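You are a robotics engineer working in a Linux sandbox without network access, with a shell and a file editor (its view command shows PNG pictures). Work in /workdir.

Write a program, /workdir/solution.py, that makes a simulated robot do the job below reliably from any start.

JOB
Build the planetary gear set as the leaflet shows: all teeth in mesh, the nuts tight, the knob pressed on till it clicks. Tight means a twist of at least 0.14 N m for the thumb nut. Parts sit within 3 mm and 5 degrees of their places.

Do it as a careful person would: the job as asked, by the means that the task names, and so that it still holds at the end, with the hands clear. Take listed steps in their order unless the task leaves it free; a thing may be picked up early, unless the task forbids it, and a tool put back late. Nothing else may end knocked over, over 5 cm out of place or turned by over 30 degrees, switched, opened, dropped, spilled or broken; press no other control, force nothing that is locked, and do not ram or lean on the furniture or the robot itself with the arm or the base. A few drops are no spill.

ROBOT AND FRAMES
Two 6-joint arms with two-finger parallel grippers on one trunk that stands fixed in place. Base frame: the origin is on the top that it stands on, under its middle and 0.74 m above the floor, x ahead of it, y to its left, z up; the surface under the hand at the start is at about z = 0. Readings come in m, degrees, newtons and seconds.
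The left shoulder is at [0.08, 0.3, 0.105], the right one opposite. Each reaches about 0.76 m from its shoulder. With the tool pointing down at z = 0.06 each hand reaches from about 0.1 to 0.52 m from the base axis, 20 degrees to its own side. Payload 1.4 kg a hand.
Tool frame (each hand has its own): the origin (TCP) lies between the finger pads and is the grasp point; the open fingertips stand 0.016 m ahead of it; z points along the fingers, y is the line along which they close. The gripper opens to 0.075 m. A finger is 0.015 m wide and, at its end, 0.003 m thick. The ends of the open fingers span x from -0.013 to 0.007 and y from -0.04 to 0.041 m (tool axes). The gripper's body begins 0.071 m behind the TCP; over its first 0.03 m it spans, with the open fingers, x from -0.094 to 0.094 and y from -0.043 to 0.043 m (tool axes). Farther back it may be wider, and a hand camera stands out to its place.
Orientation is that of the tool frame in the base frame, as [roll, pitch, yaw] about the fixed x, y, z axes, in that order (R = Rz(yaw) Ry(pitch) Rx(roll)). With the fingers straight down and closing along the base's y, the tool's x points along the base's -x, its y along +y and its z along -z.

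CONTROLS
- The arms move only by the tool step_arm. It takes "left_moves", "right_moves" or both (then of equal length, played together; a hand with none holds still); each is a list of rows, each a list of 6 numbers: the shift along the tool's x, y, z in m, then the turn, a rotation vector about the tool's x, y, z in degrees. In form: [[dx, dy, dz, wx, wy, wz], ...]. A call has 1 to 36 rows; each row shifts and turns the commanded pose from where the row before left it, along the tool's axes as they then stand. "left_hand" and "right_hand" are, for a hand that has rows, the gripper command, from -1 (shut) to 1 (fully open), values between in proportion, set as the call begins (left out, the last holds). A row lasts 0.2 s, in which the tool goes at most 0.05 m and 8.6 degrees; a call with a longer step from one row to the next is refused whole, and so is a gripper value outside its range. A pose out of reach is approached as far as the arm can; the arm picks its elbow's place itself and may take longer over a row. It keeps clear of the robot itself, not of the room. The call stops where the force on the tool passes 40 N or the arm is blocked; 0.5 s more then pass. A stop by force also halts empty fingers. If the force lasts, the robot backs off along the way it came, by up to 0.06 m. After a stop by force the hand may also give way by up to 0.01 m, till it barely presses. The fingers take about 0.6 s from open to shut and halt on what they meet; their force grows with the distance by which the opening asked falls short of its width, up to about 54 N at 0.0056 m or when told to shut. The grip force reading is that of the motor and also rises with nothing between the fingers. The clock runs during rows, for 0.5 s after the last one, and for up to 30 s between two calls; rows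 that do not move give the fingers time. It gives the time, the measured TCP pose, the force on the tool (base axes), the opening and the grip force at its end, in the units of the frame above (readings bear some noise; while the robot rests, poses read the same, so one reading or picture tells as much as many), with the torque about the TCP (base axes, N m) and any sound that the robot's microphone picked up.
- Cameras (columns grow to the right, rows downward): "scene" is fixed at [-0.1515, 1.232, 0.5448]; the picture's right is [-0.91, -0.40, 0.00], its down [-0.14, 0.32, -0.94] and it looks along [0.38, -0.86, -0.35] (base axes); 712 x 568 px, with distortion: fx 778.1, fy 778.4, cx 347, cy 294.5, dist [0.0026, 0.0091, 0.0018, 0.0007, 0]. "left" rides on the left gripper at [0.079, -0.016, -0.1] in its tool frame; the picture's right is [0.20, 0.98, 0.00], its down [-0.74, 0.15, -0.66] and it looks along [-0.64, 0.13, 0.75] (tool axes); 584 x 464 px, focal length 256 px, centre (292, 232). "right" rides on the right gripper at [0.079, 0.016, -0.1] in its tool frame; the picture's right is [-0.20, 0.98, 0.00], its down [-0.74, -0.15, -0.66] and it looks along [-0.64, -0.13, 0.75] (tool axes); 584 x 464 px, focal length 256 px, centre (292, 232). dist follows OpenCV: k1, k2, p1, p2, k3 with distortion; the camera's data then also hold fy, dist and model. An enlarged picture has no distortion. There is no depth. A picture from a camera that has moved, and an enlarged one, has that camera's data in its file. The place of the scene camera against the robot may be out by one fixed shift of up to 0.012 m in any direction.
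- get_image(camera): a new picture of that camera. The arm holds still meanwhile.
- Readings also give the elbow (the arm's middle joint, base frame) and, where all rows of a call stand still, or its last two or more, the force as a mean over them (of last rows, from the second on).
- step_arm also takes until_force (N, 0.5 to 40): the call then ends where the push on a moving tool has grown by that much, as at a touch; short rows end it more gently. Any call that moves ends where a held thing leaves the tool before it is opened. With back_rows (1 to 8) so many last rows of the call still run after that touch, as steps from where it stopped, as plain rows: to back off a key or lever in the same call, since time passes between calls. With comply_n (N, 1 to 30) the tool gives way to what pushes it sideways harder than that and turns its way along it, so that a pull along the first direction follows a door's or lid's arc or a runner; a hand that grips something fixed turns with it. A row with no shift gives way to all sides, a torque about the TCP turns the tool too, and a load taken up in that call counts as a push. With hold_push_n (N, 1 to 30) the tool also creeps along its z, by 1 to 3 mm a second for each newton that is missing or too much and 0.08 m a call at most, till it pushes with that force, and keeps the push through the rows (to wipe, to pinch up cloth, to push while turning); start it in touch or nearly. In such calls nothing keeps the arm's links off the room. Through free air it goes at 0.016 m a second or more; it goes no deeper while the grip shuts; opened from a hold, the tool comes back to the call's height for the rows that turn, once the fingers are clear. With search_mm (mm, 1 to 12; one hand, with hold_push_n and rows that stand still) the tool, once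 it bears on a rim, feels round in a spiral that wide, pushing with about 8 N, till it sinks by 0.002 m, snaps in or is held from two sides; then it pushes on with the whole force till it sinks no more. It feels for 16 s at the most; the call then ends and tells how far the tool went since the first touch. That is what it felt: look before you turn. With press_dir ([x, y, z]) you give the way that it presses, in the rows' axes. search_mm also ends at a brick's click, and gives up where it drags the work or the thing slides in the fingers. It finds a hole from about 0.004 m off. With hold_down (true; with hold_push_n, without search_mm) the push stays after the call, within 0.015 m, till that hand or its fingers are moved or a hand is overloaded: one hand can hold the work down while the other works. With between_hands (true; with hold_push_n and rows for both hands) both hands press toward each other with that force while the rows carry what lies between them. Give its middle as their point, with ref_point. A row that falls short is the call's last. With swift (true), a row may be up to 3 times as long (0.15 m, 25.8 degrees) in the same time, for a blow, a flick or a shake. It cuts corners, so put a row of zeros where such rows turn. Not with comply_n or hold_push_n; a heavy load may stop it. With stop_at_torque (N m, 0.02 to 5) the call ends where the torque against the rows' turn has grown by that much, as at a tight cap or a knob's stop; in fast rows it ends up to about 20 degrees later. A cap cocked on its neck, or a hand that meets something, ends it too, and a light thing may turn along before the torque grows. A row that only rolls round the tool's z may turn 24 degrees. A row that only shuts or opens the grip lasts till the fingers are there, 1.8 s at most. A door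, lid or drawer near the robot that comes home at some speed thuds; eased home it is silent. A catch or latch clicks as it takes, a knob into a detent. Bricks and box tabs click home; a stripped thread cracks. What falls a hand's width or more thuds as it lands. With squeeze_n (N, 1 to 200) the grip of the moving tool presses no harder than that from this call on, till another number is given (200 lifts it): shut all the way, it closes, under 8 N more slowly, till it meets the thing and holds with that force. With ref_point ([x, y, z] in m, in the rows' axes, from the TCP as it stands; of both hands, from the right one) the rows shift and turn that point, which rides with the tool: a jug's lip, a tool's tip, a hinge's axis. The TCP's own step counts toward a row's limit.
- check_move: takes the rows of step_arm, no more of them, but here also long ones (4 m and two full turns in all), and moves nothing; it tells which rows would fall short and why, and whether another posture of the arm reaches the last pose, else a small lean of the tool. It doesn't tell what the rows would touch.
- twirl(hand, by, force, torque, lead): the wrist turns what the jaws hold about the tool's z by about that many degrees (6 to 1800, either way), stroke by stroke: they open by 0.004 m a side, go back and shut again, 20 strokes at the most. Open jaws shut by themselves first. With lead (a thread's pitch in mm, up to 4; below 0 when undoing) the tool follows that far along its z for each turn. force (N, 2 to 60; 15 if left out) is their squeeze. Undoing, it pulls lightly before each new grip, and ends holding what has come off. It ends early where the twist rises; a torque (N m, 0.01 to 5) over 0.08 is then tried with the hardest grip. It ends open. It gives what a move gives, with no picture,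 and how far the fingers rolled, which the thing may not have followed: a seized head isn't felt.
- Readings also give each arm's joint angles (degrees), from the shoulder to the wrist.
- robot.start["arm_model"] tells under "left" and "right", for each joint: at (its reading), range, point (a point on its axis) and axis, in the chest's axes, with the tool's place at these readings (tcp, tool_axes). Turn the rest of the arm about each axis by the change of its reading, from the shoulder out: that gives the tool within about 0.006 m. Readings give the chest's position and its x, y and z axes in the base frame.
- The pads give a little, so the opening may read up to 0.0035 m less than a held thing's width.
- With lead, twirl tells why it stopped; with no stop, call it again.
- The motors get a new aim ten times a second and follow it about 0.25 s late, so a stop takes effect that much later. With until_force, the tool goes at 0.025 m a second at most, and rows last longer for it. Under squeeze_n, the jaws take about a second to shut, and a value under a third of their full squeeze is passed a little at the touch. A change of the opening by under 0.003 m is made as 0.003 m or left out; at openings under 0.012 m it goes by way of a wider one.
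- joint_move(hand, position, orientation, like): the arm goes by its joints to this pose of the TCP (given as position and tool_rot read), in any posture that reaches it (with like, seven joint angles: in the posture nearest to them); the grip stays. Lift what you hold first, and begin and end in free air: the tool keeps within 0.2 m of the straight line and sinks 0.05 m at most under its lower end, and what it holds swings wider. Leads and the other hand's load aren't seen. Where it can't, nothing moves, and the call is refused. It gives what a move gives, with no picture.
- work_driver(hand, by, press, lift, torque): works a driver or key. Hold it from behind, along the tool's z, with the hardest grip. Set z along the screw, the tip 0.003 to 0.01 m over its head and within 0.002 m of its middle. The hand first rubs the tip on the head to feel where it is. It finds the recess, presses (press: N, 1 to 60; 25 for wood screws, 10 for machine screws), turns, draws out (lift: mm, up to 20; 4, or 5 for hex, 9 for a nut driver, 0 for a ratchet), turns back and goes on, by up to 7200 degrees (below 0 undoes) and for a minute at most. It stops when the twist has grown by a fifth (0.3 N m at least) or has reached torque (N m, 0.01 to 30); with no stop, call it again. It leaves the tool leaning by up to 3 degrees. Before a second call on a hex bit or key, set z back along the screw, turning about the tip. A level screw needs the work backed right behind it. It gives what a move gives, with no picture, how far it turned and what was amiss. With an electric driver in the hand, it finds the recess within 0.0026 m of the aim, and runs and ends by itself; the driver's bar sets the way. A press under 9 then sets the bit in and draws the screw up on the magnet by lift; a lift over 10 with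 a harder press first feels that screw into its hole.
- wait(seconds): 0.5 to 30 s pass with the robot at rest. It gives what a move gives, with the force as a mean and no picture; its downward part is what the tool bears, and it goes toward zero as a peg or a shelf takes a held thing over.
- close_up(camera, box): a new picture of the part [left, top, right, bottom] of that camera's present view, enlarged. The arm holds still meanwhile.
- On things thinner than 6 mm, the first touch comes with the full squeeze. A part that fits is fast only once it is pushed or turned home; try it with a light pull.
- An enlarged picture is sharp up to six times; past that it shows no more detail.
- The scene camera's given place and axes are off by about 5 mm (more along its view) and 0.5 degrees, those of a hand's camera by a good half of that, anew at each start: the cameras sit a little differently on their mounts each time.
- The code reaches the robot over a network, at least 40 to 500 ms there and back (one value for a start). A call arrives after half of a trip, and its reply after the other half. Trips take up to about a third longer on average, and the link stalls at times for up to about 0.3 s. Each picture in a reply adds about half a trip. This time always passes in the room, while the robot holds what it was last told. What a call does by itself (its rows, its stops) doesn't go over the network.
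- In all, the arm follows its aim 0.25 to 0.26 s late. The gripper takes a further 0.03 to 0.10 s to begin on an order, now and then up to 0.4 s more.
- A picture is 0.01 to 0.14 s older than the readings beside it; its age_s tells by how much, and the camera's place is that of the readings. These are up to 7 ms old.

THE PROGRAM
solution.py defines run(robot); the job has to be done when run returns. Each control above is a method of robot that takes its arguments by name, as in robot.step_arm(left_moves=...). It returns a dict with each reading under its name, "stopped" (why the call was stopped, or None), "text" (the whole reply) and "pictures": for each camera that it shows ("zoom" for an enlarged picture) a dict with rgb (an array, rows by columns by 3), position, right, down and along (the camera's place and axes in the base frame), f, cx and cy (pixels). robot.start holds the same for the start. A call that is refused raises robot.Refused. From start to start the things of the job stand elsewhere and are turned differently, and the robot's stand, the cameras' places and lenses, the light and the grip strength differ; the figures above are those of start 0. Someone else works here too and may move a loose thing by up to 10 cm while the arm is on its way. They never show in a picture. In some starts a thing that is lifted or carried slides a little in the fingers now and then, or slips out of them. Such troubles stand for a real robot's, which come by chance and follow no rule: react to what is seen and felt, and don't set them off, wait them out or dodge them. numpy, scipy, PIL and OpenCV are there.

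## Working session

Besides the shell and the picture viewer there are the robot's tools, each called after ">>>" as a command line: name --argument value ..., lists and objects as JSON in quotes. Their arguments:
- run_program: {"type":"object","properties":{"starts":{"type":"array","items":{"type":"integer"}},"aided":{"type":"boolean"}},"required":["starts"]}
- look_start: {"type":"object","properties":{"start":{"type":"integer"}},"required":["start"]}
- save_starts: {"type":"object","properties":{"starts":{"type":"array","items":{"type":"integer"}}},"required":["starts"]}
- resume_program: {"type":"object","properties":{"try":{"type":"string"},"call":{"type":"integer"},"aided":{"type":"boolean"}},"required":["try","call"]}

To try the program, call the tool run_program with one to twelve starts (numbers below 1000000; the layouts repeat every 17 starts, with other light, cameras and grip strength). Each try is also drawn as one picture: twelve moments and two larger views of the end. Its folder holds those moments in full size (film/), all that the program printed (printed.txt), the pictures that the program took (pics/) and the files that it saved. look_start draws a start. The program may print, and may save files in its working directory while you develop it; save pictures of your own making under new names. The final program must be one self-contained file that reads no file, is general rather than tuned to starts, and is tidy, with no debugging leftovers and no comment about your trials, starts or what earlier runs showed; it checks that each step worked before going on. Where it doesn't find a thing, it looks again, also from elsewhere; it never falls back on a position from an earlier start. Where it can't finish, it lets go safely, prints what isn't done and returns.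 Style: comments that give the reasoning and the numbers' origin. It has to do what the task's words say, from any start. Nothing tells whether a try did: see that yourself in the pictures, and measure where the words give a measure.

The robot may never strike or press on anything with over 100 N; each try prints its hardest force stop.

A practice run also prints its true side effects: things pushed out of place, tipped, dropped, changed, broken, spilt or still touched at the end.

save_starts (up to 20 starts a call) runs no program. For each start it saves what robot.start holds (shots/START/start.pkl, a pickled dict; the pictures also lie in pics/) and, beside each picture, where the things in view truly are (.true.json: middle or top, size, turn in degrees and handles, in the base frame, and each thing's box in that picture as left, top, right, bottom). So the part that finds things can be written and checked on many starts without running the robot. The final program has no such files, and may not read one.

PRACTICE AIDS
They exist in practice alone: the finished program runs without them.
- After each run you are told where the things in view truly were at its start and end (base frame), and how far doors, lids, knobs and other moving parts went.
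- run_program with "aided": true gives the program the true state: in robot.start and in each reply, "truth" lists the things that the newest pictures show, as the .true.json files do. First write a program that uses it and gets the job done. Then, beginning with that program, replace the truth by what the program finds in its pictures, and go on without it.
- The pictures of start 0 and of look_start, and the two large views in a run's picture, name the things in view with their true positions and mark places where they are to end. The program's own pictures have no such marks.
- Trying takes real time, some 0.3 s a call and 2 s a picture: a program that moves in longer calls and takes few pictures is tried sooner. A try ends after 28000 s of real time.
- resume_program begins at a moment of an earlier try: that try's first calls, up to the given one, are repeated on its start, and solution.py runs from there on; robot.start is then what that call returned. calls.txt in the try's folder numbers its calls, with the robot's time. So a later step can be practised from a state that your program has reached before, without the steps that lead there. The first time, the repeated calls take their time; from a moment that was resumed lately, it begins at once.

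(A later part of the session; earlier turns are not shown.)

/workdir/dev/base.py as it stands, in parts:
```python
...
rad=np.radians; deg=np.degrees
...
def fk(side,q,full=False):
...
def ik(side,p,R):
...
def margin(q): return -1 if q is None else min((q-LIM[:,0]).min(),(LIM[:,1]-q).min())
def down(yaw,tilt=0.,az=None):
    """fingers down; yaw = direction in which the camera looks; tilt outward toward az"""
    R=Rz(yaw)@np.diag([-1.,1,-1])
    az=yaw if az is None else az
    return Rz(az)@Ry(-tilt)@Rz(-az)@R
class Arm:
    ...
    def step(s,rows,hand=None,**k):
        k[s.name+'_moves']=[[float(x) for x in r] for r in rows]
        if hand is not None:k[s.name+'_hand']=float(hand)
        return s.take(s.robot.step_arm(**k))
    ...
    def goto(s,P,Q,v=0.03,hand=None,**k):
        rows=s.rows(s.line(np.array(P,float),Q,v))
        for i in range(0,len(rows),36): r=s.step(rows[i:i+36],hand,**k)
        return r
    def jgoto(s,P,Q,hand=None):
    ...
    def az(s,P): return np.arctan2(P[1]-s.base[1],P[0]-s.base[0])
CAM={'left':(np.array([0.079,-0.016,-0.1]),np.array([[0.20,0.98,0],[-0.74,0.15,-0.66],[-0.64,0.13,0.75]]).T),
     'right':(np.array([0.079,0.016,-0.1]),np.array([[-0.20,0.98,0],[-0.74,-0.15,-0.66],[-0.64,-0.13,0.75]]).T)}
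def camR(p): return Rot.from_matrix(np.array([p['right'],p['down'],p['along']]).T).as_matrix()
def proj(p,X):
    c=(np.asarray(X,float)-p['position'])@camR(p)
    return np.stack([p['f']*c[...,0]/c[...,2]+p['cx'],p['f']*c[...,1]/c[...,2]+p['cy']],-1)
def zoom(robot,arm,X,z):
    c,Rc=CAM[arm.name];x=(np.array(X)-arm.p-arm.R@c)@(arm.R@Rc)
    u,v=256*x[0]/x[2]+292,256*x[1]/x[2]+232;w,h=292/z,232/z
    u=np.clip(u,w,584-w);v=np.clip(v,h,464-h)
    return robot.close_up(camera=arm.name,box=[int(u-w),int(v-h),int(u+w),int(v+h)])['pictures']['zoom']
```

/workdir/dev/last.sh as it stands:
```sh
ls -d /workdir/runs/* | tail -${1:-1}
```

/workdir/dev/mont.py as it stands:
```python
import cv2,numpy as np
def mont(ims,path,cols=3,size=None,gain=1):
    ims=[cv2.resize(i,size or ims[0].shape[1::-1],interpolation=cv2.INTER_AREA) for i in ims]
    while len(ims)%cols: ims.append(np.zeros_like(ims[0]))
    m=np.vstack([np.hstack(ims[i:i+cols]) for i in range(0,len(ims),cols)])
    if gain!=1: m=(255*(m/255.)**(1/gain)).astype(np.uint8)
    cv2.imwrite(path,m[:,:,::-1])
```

View /workdir/dev/a.png

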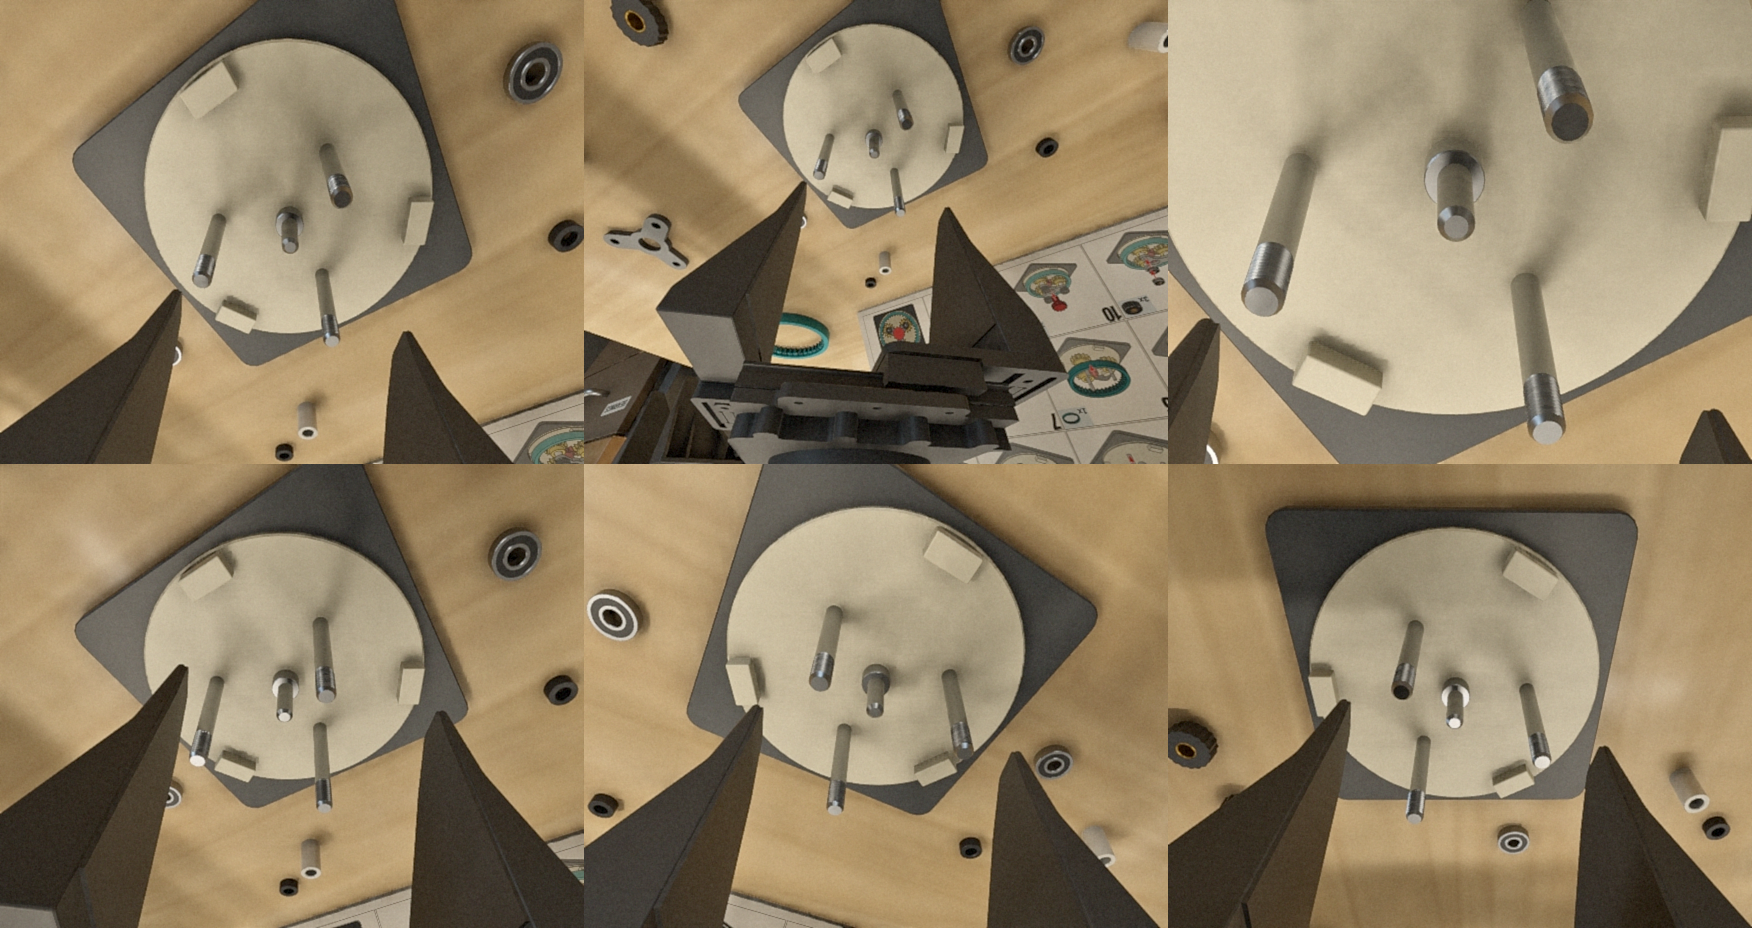

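View /workdir/dev/b.png

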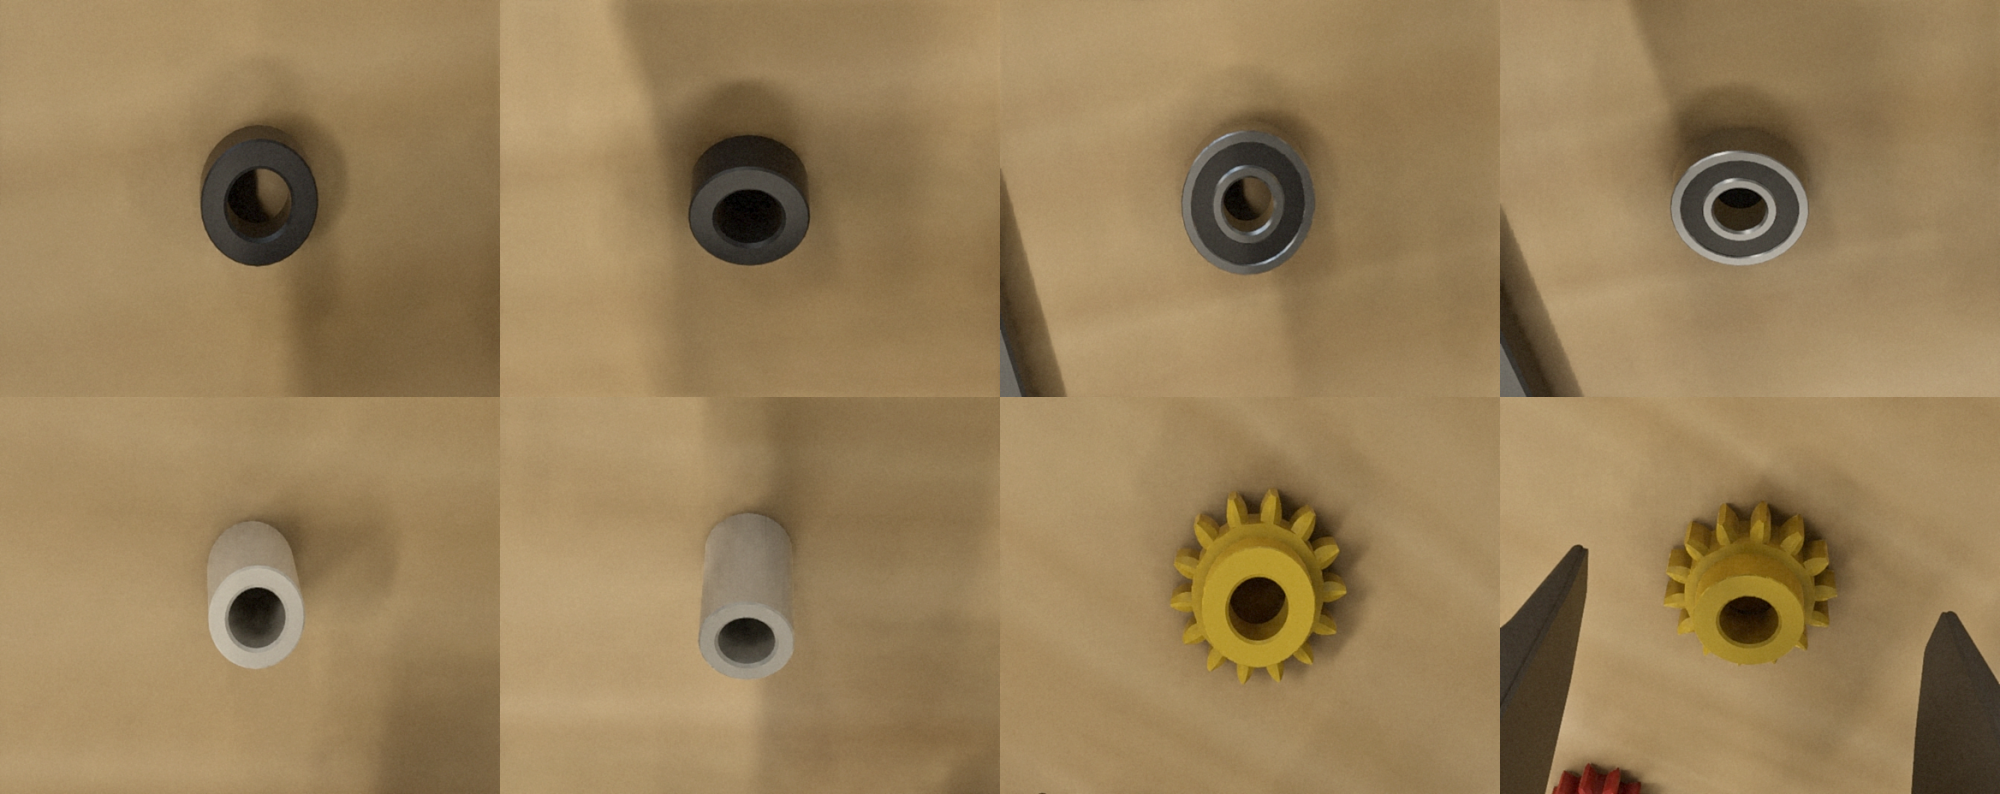

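```bash
cd /workdir; cat > solution.py <<'E'
import sys; sys.path.insert(0,'/workdir/dev')
from base import *
def run(robot):
    L=Arm(robot,'left');Rr=Arm(robot,'right');log=[]
    def shot(arm,tag,X,z):
        p=zoom(robot,arm,X,z);log.append(dict(tag=tag,arm=arm.name,pic=p,p=arm.p,R=arm.R,q=arm.q,X=X))
        pickle.dump(log,open('log.pkl','wb'))
    def visit(arm,tag,X,z,h,back=0.0,dy=0,tilt=0):
        X=np.array(X);a=arm.az(X);y=a+rad(dy)
        P=X+[-back*np.cos(y),-back*np.sin(y),0];P[2]=h
        while margin(ik(arm.side,P,down(y,rad(tilt),a)))<0.02: tilt+=3
        arm.jgoto(P,down(y,rad(tilt),a));arm.step([[0]*6]*2)
        shot(arm,tag,X,z)
    sc=robot.start['pictures']['scene']
    def szoom(tag,X,z):
        u,v=proj(sc,X);w,h=356/z,284/z
        p=robot.close_up(camera='scene',box=[int(u-w),int(v-h),int(u+w),int(v+h)])['pictures']['zoom']
        log.append(dict(tag=tag,arm='scene',pic=p,X=X))
    L.jgoto([0.3,0.3,0.15],down(0))
    for tag,X,z,h in (('sun',[0.423,0.595,0.019],3.5,0.07),('knob',[0.277,0.42,0.03],3,0.08),('nut',[0.231,0.226,0.007],5,0.04)):
        visit(L,tag,X,z,0.1,-0.03)
        visit(L,tag,X,z,h+0.01,0.02)
        L.goto(L.p*[1,1,0]+[0,0,0.09],L.R)
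    L.jgoto([0.15,0.6,0.15],down(1.3))
    for tag,X,z,h in (('ring',[0.408,-0.209,0.009],1.7,0.07),('carrier',[0.354,0.025,0.004],2.5,0.06)):
        visit(Rr,tag,X,z,0.12,-0.03,0,0)
        visit(Rr,tag,X,z,h+0.01,0.05,0,0)
    shot(Rr,'fingers',Rr.p,1)
    Rr.step([[0,0,-0.02,0,0,0]]*3)
    Rr.jgoto([0.3,-0.3,0.15],down(0))
    szoom('stand',[0.372,0.195,0.03],4.5);szoom('stand',[0.372,0.195,0.05],8)
    szoom('sun',[0.423,0.595,0.019],8);szoom('knob',[0.277,0.42,0.02],8);szoom('planet',[0.128,0.454,0.01],8);szoom('nut',[0.231,0.2,0.007],8)
    pickle.dump(log,open('log.pkl','wb'))
E
python3 - <<'E'
import sys; sys.path.insert(0,'dev')
from base import *
sc=pickle.load(open('shots/7/start.pkl','rb'))['pictures']['scene']
d=camR(sc)@[(1019-712-sc['cx'])/sc['f'],(411-sc['cy'])/sc['f'],1];print(sc['position']+d*(0.04-sc['position'][2])/d[2])
E
```

```text
[0.2753 0.4635 0.04  ]
```

```bash
cd /workdir; sed -i 's/0.277,0.42/0.275,0.4635/g' solution.py
```

```text
(no output)
```

>>> run_program --starts '[7]' --aided true

```text
start 7: the program ran to its end; ended at 45 s after 44 calls; force stops 0; side effects: none; picture: runs/007_start7/film.png
truly, at the start (base frame, m): gear stand middle [0.372, 0.195, 0.038], turned 176.0 degrees; sealed bearing middle [0.188, 0.299, 0.004], turned 151.0 degrees; planet gear middle [0.385, 0.343, 0.011], turned -97.0 degrees; sun gear middle [0.423, 0.595, 0.019], turned -83.0 degrees; long spacer middle [0.281, 0.048, 0.013], turned 82.0 degrees; short spacer middle [0.151, 0.169, 0.004], turned -89.0 degrees; sealed bearing middle [0.213, 0.423, 0.004], turned -107.0 degrees; ring gear middle [0.408, -0.209, 0.009], turned 14.0 degrees; planet gear middle [0.128, 0.454, 0.011], turned -156.0 degrees;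 short spacer middle [0.312, 0.538, 0.004], turned 98.0 degrees; sealed bearing middle [0.437, 0.479, 0.004], turned 30.0 degrees; planet gear middle [0.268, 0.335, 0.011], turned 108.0 degrees; long spacer middle [0.487, -0.038, 0.013], turned -114.0 degrees; carrier plate middle [0.354, 0.025, 0.004], turned -97.0 degrees; thumb nut middle [0.225, 0.164, 0.007], turned 73.0 degrees; thumb nut middle [0.231, 0.226, 0.007], turned 65.0 degrees
truly, at the end (base frame, m): gear stand middle [0.372, 0.195, 0.038], turned 176.0 degrees; sealed bearing middle [0.188, 0.299, 0.004], turned 151.0 degrees; planet gear middle [0.385, 0.343, 0.011], turned -97.0 degrees; sun gear middle [0.423, 0.595, 0.019], turned -83.0 degrees; long spacer middle [0.281, 0.048, 0.013], turned 82.0 degrees; short spacer middle [0.151, 0.169, 0.004], turned -89.0 degrees; sealed bearing middle [0.213, 0.423, 0.004], turned -107.0 degrees; ring gear middle [0.408, -0.209, 0.009], turned 14.0 degrees; planet gear middle [0.128, 0.454, 0.011], turned -156.0 degrees; short spacer middle [0.312, 0.538, 0.004], turned 98.0 degrees; sealed bearing middle [0.437, 0.479, 0.004], turned 30.0 degrees; planet gear middle [0.268, 0.335, 0.011], turned 108.0 degrees; long spacer middle [0.487, -0.038, 0.013], turned -114.0 degrees; carrier plate middle [0.354, 0.025, 0.004], turned -97.0 degrees; thumb nut middle [0.225, 0.164, 0.007], turned 73.0 degrees; thumb nut middle [0.231, 0.226, 0.007], turned 65.0 degrees
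```

```bash
cd /workdir; python3 - <<'E'
import sys,glob,pickle; sys.path.insert(0,'dev')
from mont import *
d=sorted(glob.glob('runs/*'))[-1]; log=pickle.load(open(d+'/log.pkl','rb'))
print(d,[(l['tag']) for l in log])
mont([l['pic']['rgb'] for l in log[:11]],'dev/a.png',4,(500,397),gain=1.3)
mont([l['pic']['rgb'] for l in log[11:]],'dev/b.png',3,(660,527),gain=1.3)
E
```

```text
runs/007_start7 ['sun', 'sun', 'knob', 'knob', 'nut', 'nut', 'ring', 'ring', 'carrier', 'carrier', 'fingers', 'stand', 'stand', 'sun', 'knob', 'planet', 'nut']
```

View /workdir/dev/a.png

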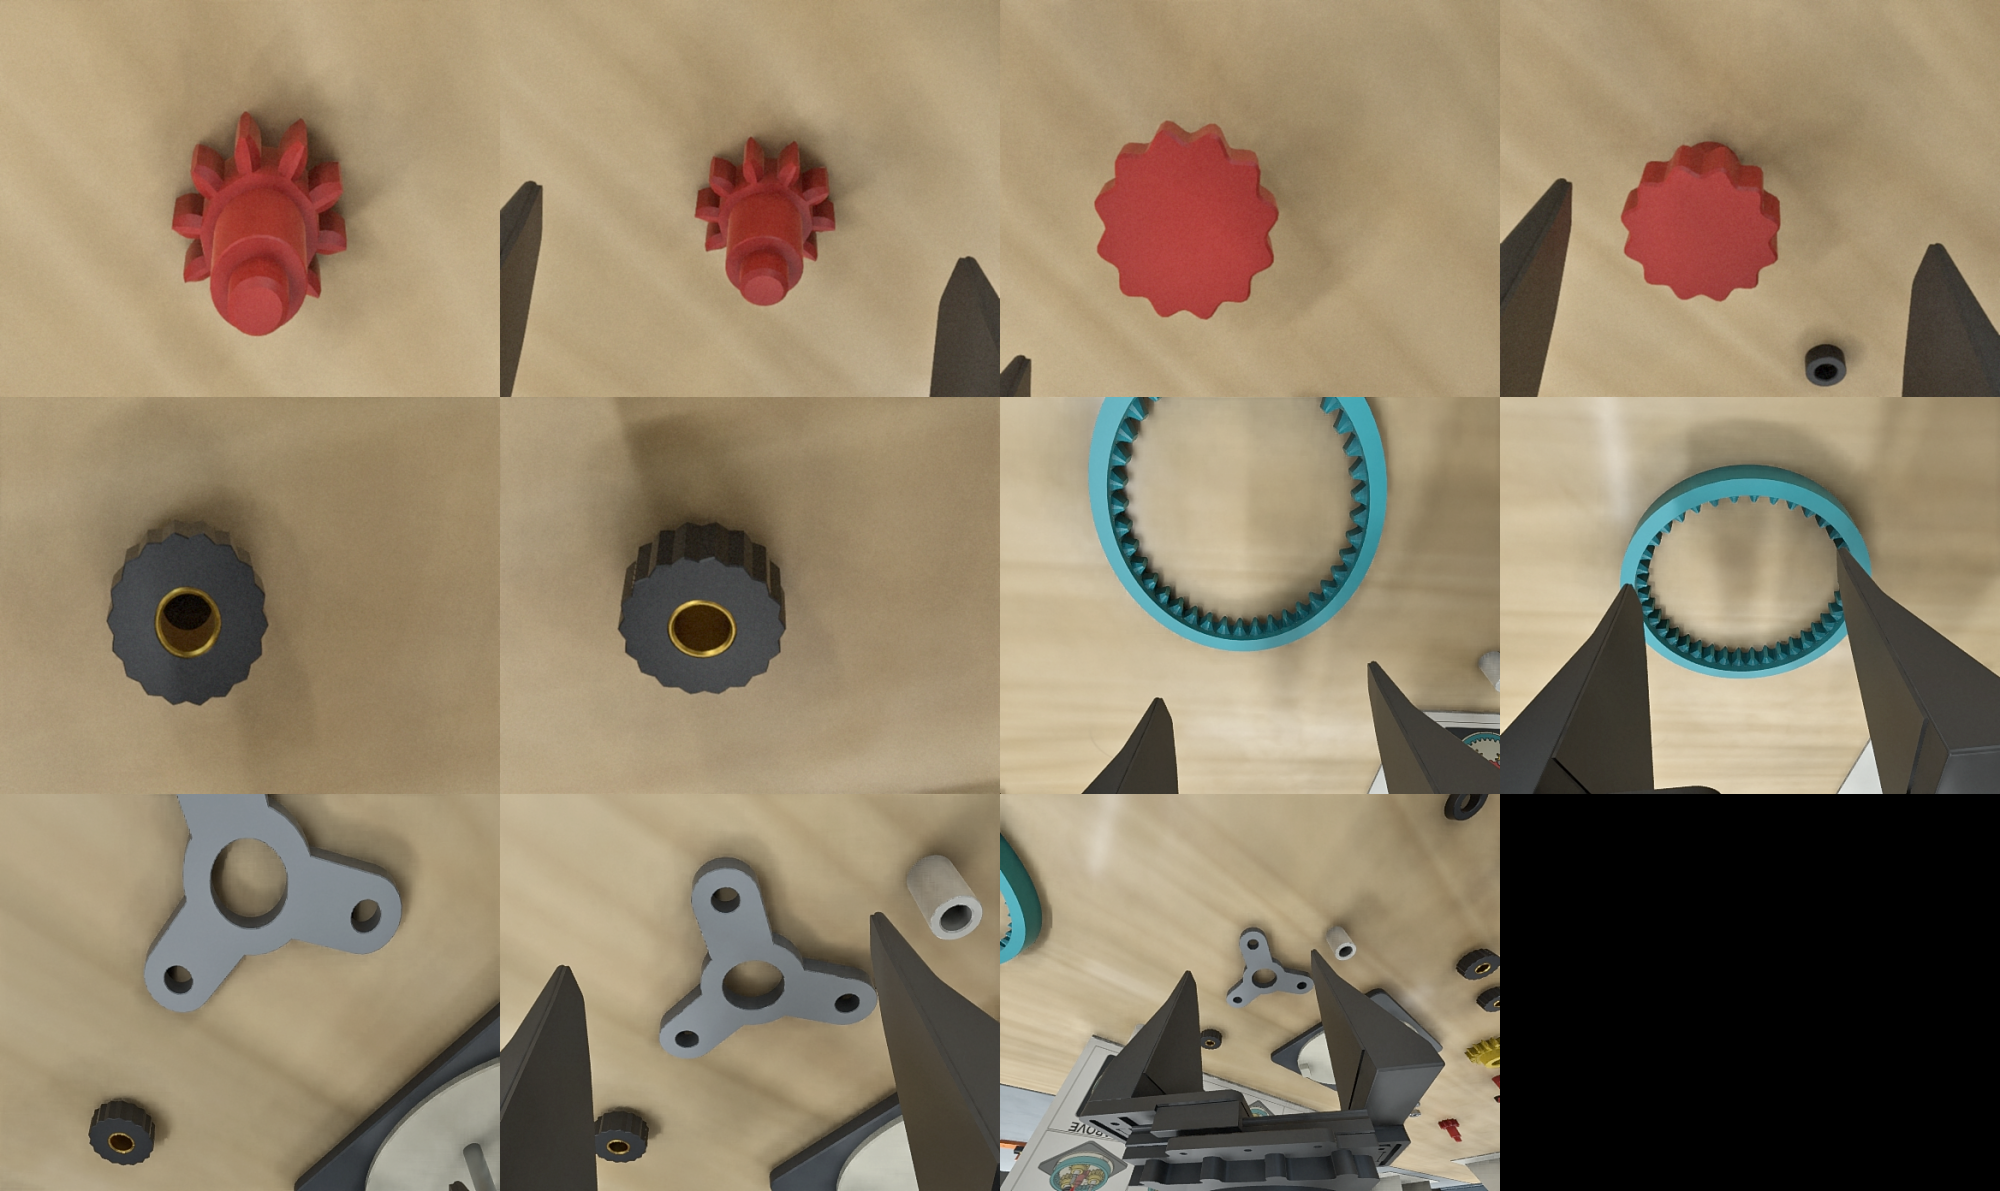

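View /workdir/dev/b.png

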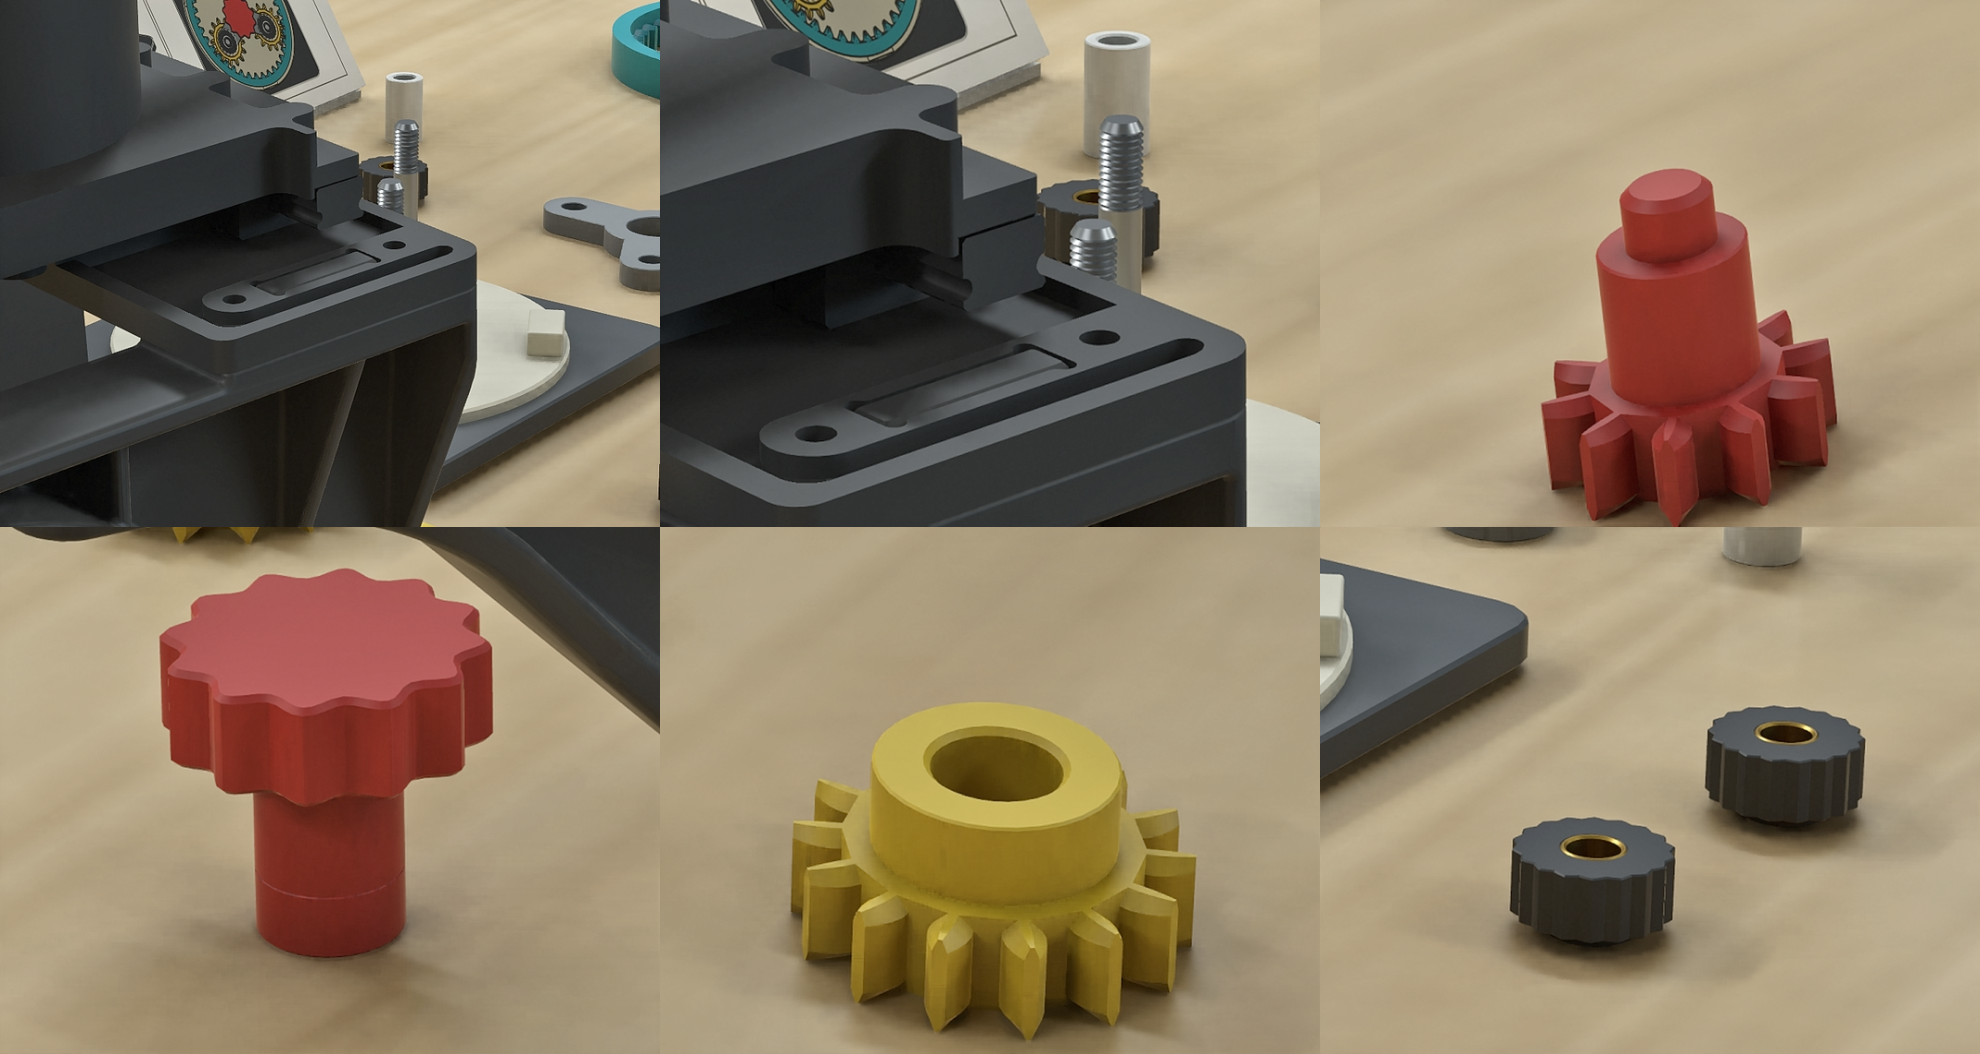

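```bash
cd /workdir; cat > solution.py <<'E'
import sys; sys.path.insert(0,'/workdir/dev')
from base import *
def run(robot):
    T=[t for t in robot.start['truth'] if t['name']=='gear stand'][0];S=np.array(T['centre']);S[2]=0.02
    A=Arm(robot,'left' if S[1]>0 else 'right');log=[];rng=np.random.default_rng(1)
    def shot(arm,tag,X,z):
        p=zoom(robot,arm,X,z);log.append(dict(tag=tag,arm=arm.name,pic=p,p=arm.p,R=arm.R,q=arm.q,X=X,T=T,F=arm.F,w=arm.width))
    A.step([[0,0,-0.02,0,0,0]]);shot(A,'open',A.p,1)
    n=0;a=A.az(S)
    while n<36:
        y=a+rng.uniform(-1.9,1.9);R=down(y,rad(rng.uniform(0,30)),a+rng.uniform(-1,1))
        P=S+[*rng.uniform(-0.13,0.13,2),rng.uniform(0.105,0.22)]
        q=ik(A.side,P,R)
        if margin(q)<0.05 or np.linalg.norm(P[:2]-A.base)>np.linalg.norm(S[:2]-A.base)+0.03 or np.linalg.norm(P[:2]-A.base)<0.17: continue
        c,Rc=CAM[A.name];x=(S-P-R@c)@(R@Rc)
        if x[2]<0 or abs(x[0]/x[2])>0.6 or not -0.65<x[1]/x[2]<0.05: continue
        q0=A.q
        if min(fk(A.side,q0+(q-q0)*t)[0][2] for t in np.linspace(0,1,10))<0.112: continue
        A.jgoto(P,R);A.step([[0]*6]);log.append
        shot(A,'stand',S,max(1,x[2]*584/256/0.27));log[-1].update(q0=q0,Pc=P,Rc=R);n+=1
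        if n%6==0:
            for d in ([0.004,0,0],[-0.004,0,0],[0,0.004,0],[0,-0.004,0]):
                q0=A.q;A.step([d+[0,0,0],[0]*6]);shot(A,'small',S,max(1,x[2]*584/256/0.27));log[-1].update(q0=q0)
    pickle.dump(log,open('log.pkl','wb'))
E
```

```text
(no output)
```

>>> run_program --starts '[16,15,14]' --aided true

```text
start 16: the program ran to its end; ended at 150 s after 158 calls; force stops 0; side effects: none; picture: runs/008_start16/film.png
truly, at the start (base frame, m): gear stand middle [0.301, 0.058, 0.038], turned -92.0 degrees; short spacer middle [0.395, 0.181, 0.004], turned -153.0 degrees; sealed bearing middle [0.334, -0.063, 0.004], turned 50.0 degrees; sun gear middle [0.475, 0.407, 0.019], turned 38.0 degrees; long spacer middle [0.167, 0.166, 0.013], turned 92.0 degrees; short spacer middle [0.472, -0.056, 0.004], turned -159.0 degrees; sealed bearing middle [0.307, 0.18, 0.004], turned 63.0 degrees; ring gear middle [0.52, -0.254, 0.009], turned 27.0 degrees; planet gear middle [0.093, 0.153, 0.011], turned 153.0 degrees; long spacer middle [0.439, -0.014, 0.013], turned -154.0 degrees; short spacer middle [0.148, 0.214, 0.004], turned 166.0 degrees; sealed bearing middle [0.232, 0.452, 0.004], turned 173.0 degrees; planet gear middle [0.361, 0.404, 0.011], turned -79.0 degrees; long spacer middle [0.345, 0.251, 0.013], turned 161.0 degrees; carrier plate middle [0.278, -0.227, 0.004], turned -101.0 degrees; thumb nut middle [0.15, 0.025, 0.007], turned -111.0 degrees
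truly, at the end (base frame, m): gear stand middle [0.301, 0.058, 0.038], turned -92.0 degrees; short spacer middle [0.395, 0.181, 0.004], turned -153.0 degrees; sealed bearing middle [0.334, -0.063, 0.004], turned 50.0 degrees; planet gear middle [0.253, 0.365, 0.011], turned 57.0 degrees; sun gear middle [0.475, 0.407, 0.019], turned 38.0 degrees; long spacer middle [0.167, 0.166, 0.013], turned 92.0 degrees; short spacer middle [0.472, -0.056, 0.004], turned -159.0 degrees; sealed bearing middle [0.307, 0.18, 0.004], turned 63.0 degrees; ring gear middle [0.52, -0.254, 0.009], turned 27.0 degrees; planet gear middle [0.093, 0.153, 0.011], turned 153.0 degrees; long spacer middle [0.439, -0.014, 0.013], turned -154.0 degrees; short spacer middle [0.148, 0.214, 0.004], turned 166.0 degrees; sealed bearing middle [0.232, 0.452, 0.004], turned 173.0 degrees; planet gear middle [0.361, 0.404, 0.011], turned -79.0 degrees; long spacer middle [0.345, 0.251, 0.013], turned 161.0 degrees; carrier plate middle [0.278, -0.227, 0.004], turned -101.0 degrees

start 15: the program ran to its end; ended at 150 s after 158 calls; force stops 0; side effects: none; picture: runs/008_start15/film.png
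truly, at the start (base frame, m): gear stand middle [0.345, -0.247, 0.038], turned 126.0 degrees; short spacer middle [0.291, -0.378, 0.004], turned 98.0 degrees; sealed bearing middle [0.191, -0.295, 0.004], turned 116.0 degrees; planet gear middle [0.035, -0.097, 0.011], turned 147.0 degrees; sun gear middle [0.327, -0.01, 0.019], turned -172.0 degrees; long spacer middle [0.399, -0.355, 0.013], turned 116.0 degrees; sealed bearing middle [0.163, -0.065, 0.004], turned 124.0 degrees; ring gear middle [0.649, -0.422, 0.009], turned 35.0 degrees; planet gear middle [0.407, -0.076, 0.011], turned 115.0 degrees; long spacer middle [0.227, -0.389, 0.013], turned -120.0 degrees; sealed bearing middle [0.496, -0.22, 0.004], turned 106.0 degrees; planet gear middle [0.229, 0.004, 0.011], turned 100.0 degrees; long spacer middle [0.58, -0.293, 0.013], turned 38.0 degrees; carrier plate middle [0.492, -0.489, 0.004], turned 71.0 degrees; thumb nut middle [0.476, -0.131, 0.007], turned -168.0 degrees; thumb nut middle [0.342, -0.463, 0.007], turned 179.0 degrees
truly, at the end (base frame, m): gear stand middle [0.345, -0.247, 0.038], turned 126.0 degrees; short spacer middle [0.291, -0.378, 0.004], turned 98.0 degrees; sealed bearing middle [0.191, -0.295, 0.004], turned 116.0 degrees; planet gear middle [0.035, -0.097, 0.011], turned 147.0 degrees; sun gear middle [0.327, -0.01, 0.019], turned -172.0 degrees; long spacer middle [0.399, -0.355, 0.013], turned 116.0 degrees; short spacer middle [0.354, 0.039, 0.004], turned 40.0 degrees; sealed bearing middle [0.163, -0.065, 0.004], turned 124.0 degrees; ring gear middle [0.649, -0.422, 0.009], turned 35.0 degrees; planet gear middle [0.407, -0.076, 0.011], turned 115.0 degrees; long spacer middle [0.227, -0.389, 0.013], turned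 -120.0 degrees; short spacer middle [0.33, 0.112, 0.004], turned -69.0 degrees; sealed bearing middle [0.496, -0.22, 0.004], turned 106.0 degrees; planet gear middle [0.229, 0.004, 0.011], turned 100.0 degrees; long spacer middle [0.58, -0.293, 0.013], turned 38.0 degrees; carrier plate middle [0.492, -0.489, 0.004], turned 71.0 degrees

start 14: the program ran to its end; ended at 154 s after 158 calls; force stops 0; side effects: none; picture: runs/008_start14/film.png
truly, at the start (base frame, m): gear stand middle [0.293, 0.074, 0.038], turned -94.0 degrees; short spacer middle [0.354, 0.219, 0.004], turned -156.0 degrees; sealed bearing middle [0.319, 0.268, 0.004], turned 165.0 degrees; planet gear middle [0.22, 0.423, 0.011], turned -59.0 degrees; sun gear middle [0.46, 0.299, 0.019], turned 42.0 degrees; sealed bearing middle [0.204, 0.186, 0.004], turned -179.0 degrees; ring gear middle [0.519, -0.239, 0.009], turned -13.0 degrees; planet gear middle [0.173, 0.28, 0.011], turned 110.0 degrees; long spacer middle [0.477, -0.045, 0.013], turned 85.0 degrees; short spacer middle [0.431, 0.099, 0.004], turned 146.0 degrees; sealed bearing middle [0.414, 0.031, 0.004], turned -114.0 degrees; planet gear middle [0.44, 0.159, 0.011], turned 134.0 degrees; long spacer middle [0.411, -0.136, 0.013], turned -125.0 degrees; carrier plate middle [0.185, -0.223, 0.004], turned 112.0 degrees; thumb nut middle [0.414, -0.022, 0.007], turned -149.0 degrees; thumb nut middle [0.276, -0.303, 0.007], turned -126.0 degrees
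truly, at the end (base frame, m): gear stand middle [0.293, 0.074, 0.038], turned -94.0 degrees; short spacer middle [0.354, 0.219, 0.004], turned -156.0 degrees; sealed bearing middle [0.319, 0.268, 0.004], turned 165.0 degrees; planet gear middle [0.22, 0.423, 0.011], turned -59.0 degrees; sun gear middle [0.46, 0.299, 0.019], turned 42.0 degrees; sealed bearing middle [0.204, 0.186, 0.004], turned -179.0 degrees; ring gear middle [0.519, -0.239, 0.009], turned -13.0 degrees; planet gear middle [0.173, 0.28, 0.011], turned 110.0 degrees; long spacer middle [0.477, -0.045, 0.013], turned 85.0 degrees; short spacer middle [0.431, 0.099, 0.004], turned 146.0 degrees; sealed bearing middle [0.414, 0.031, 0.004], turned -114.0 degrees; planet gear middle [0.44, 0.159, 0.011], turned 134.0 degrees; long spacer middle [0.411, -0.136, 0.013], turned -125.0 degrees; carrier plate middle [0.185, -0.223, 0.004], turned 112.0 degrees; thumb nut middle [0.414, -0.022, 0.007], turned -149.0 degrees; thumb nut middle [0.161, 0.078, 0.007], turned 145.0 degrees
```

```bash
cd /workdir; for d in $(dev/last.sh 3); do ls -l --time-style=full-iso $d/solution.py $d/log.pkl $d/film.png; done
```

```text
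-rw-r--r-- 1 agent agent  1419033 1970-01-01 00:00:00.000000000 +0000 /workdir/runs/008_start14/film.png
-rw-r--r-- 1 agent agent 49637503 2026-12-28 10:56:32.481340941 +0000 /workdir/runs/008_start14/log.pkl
-rw-r--r-- 1 agent agent     1437 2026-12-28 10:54:40.844421155 +0000 /workdir/runs/008_start14/solution.py
-rw-r--r-- 1 agent agent  1487153 1970-01-01 00:00:00.000000000 +0000 /workdir/runs/008_start15/film.png
-rw-r--r-- 1 agent agent 49637504 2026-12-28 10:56:30.885340864 +0000 /workdir/runs/008_start15/log.pkl
-rw-r--r-- 1 agent agent     1437 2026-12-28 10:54:40.246614724 +0000 /workdir/runs/008_start15/solution.py
-rw-r--r-- 1 agent agent  1353593 1970-01-01 00:00:00.000000000 +0000 /workdir/runs/008_start16/film.png
-rw-r--r-- 1 agent agent 49637503 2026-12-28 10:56:31.841340910 +0000 /workdir/runs/008_start16/log.pkl
-rw-r--r-- 1 agent agent     1437 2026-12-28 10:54:40.410950829 +0000 /workdir/runs/008_start16/solution.py
```

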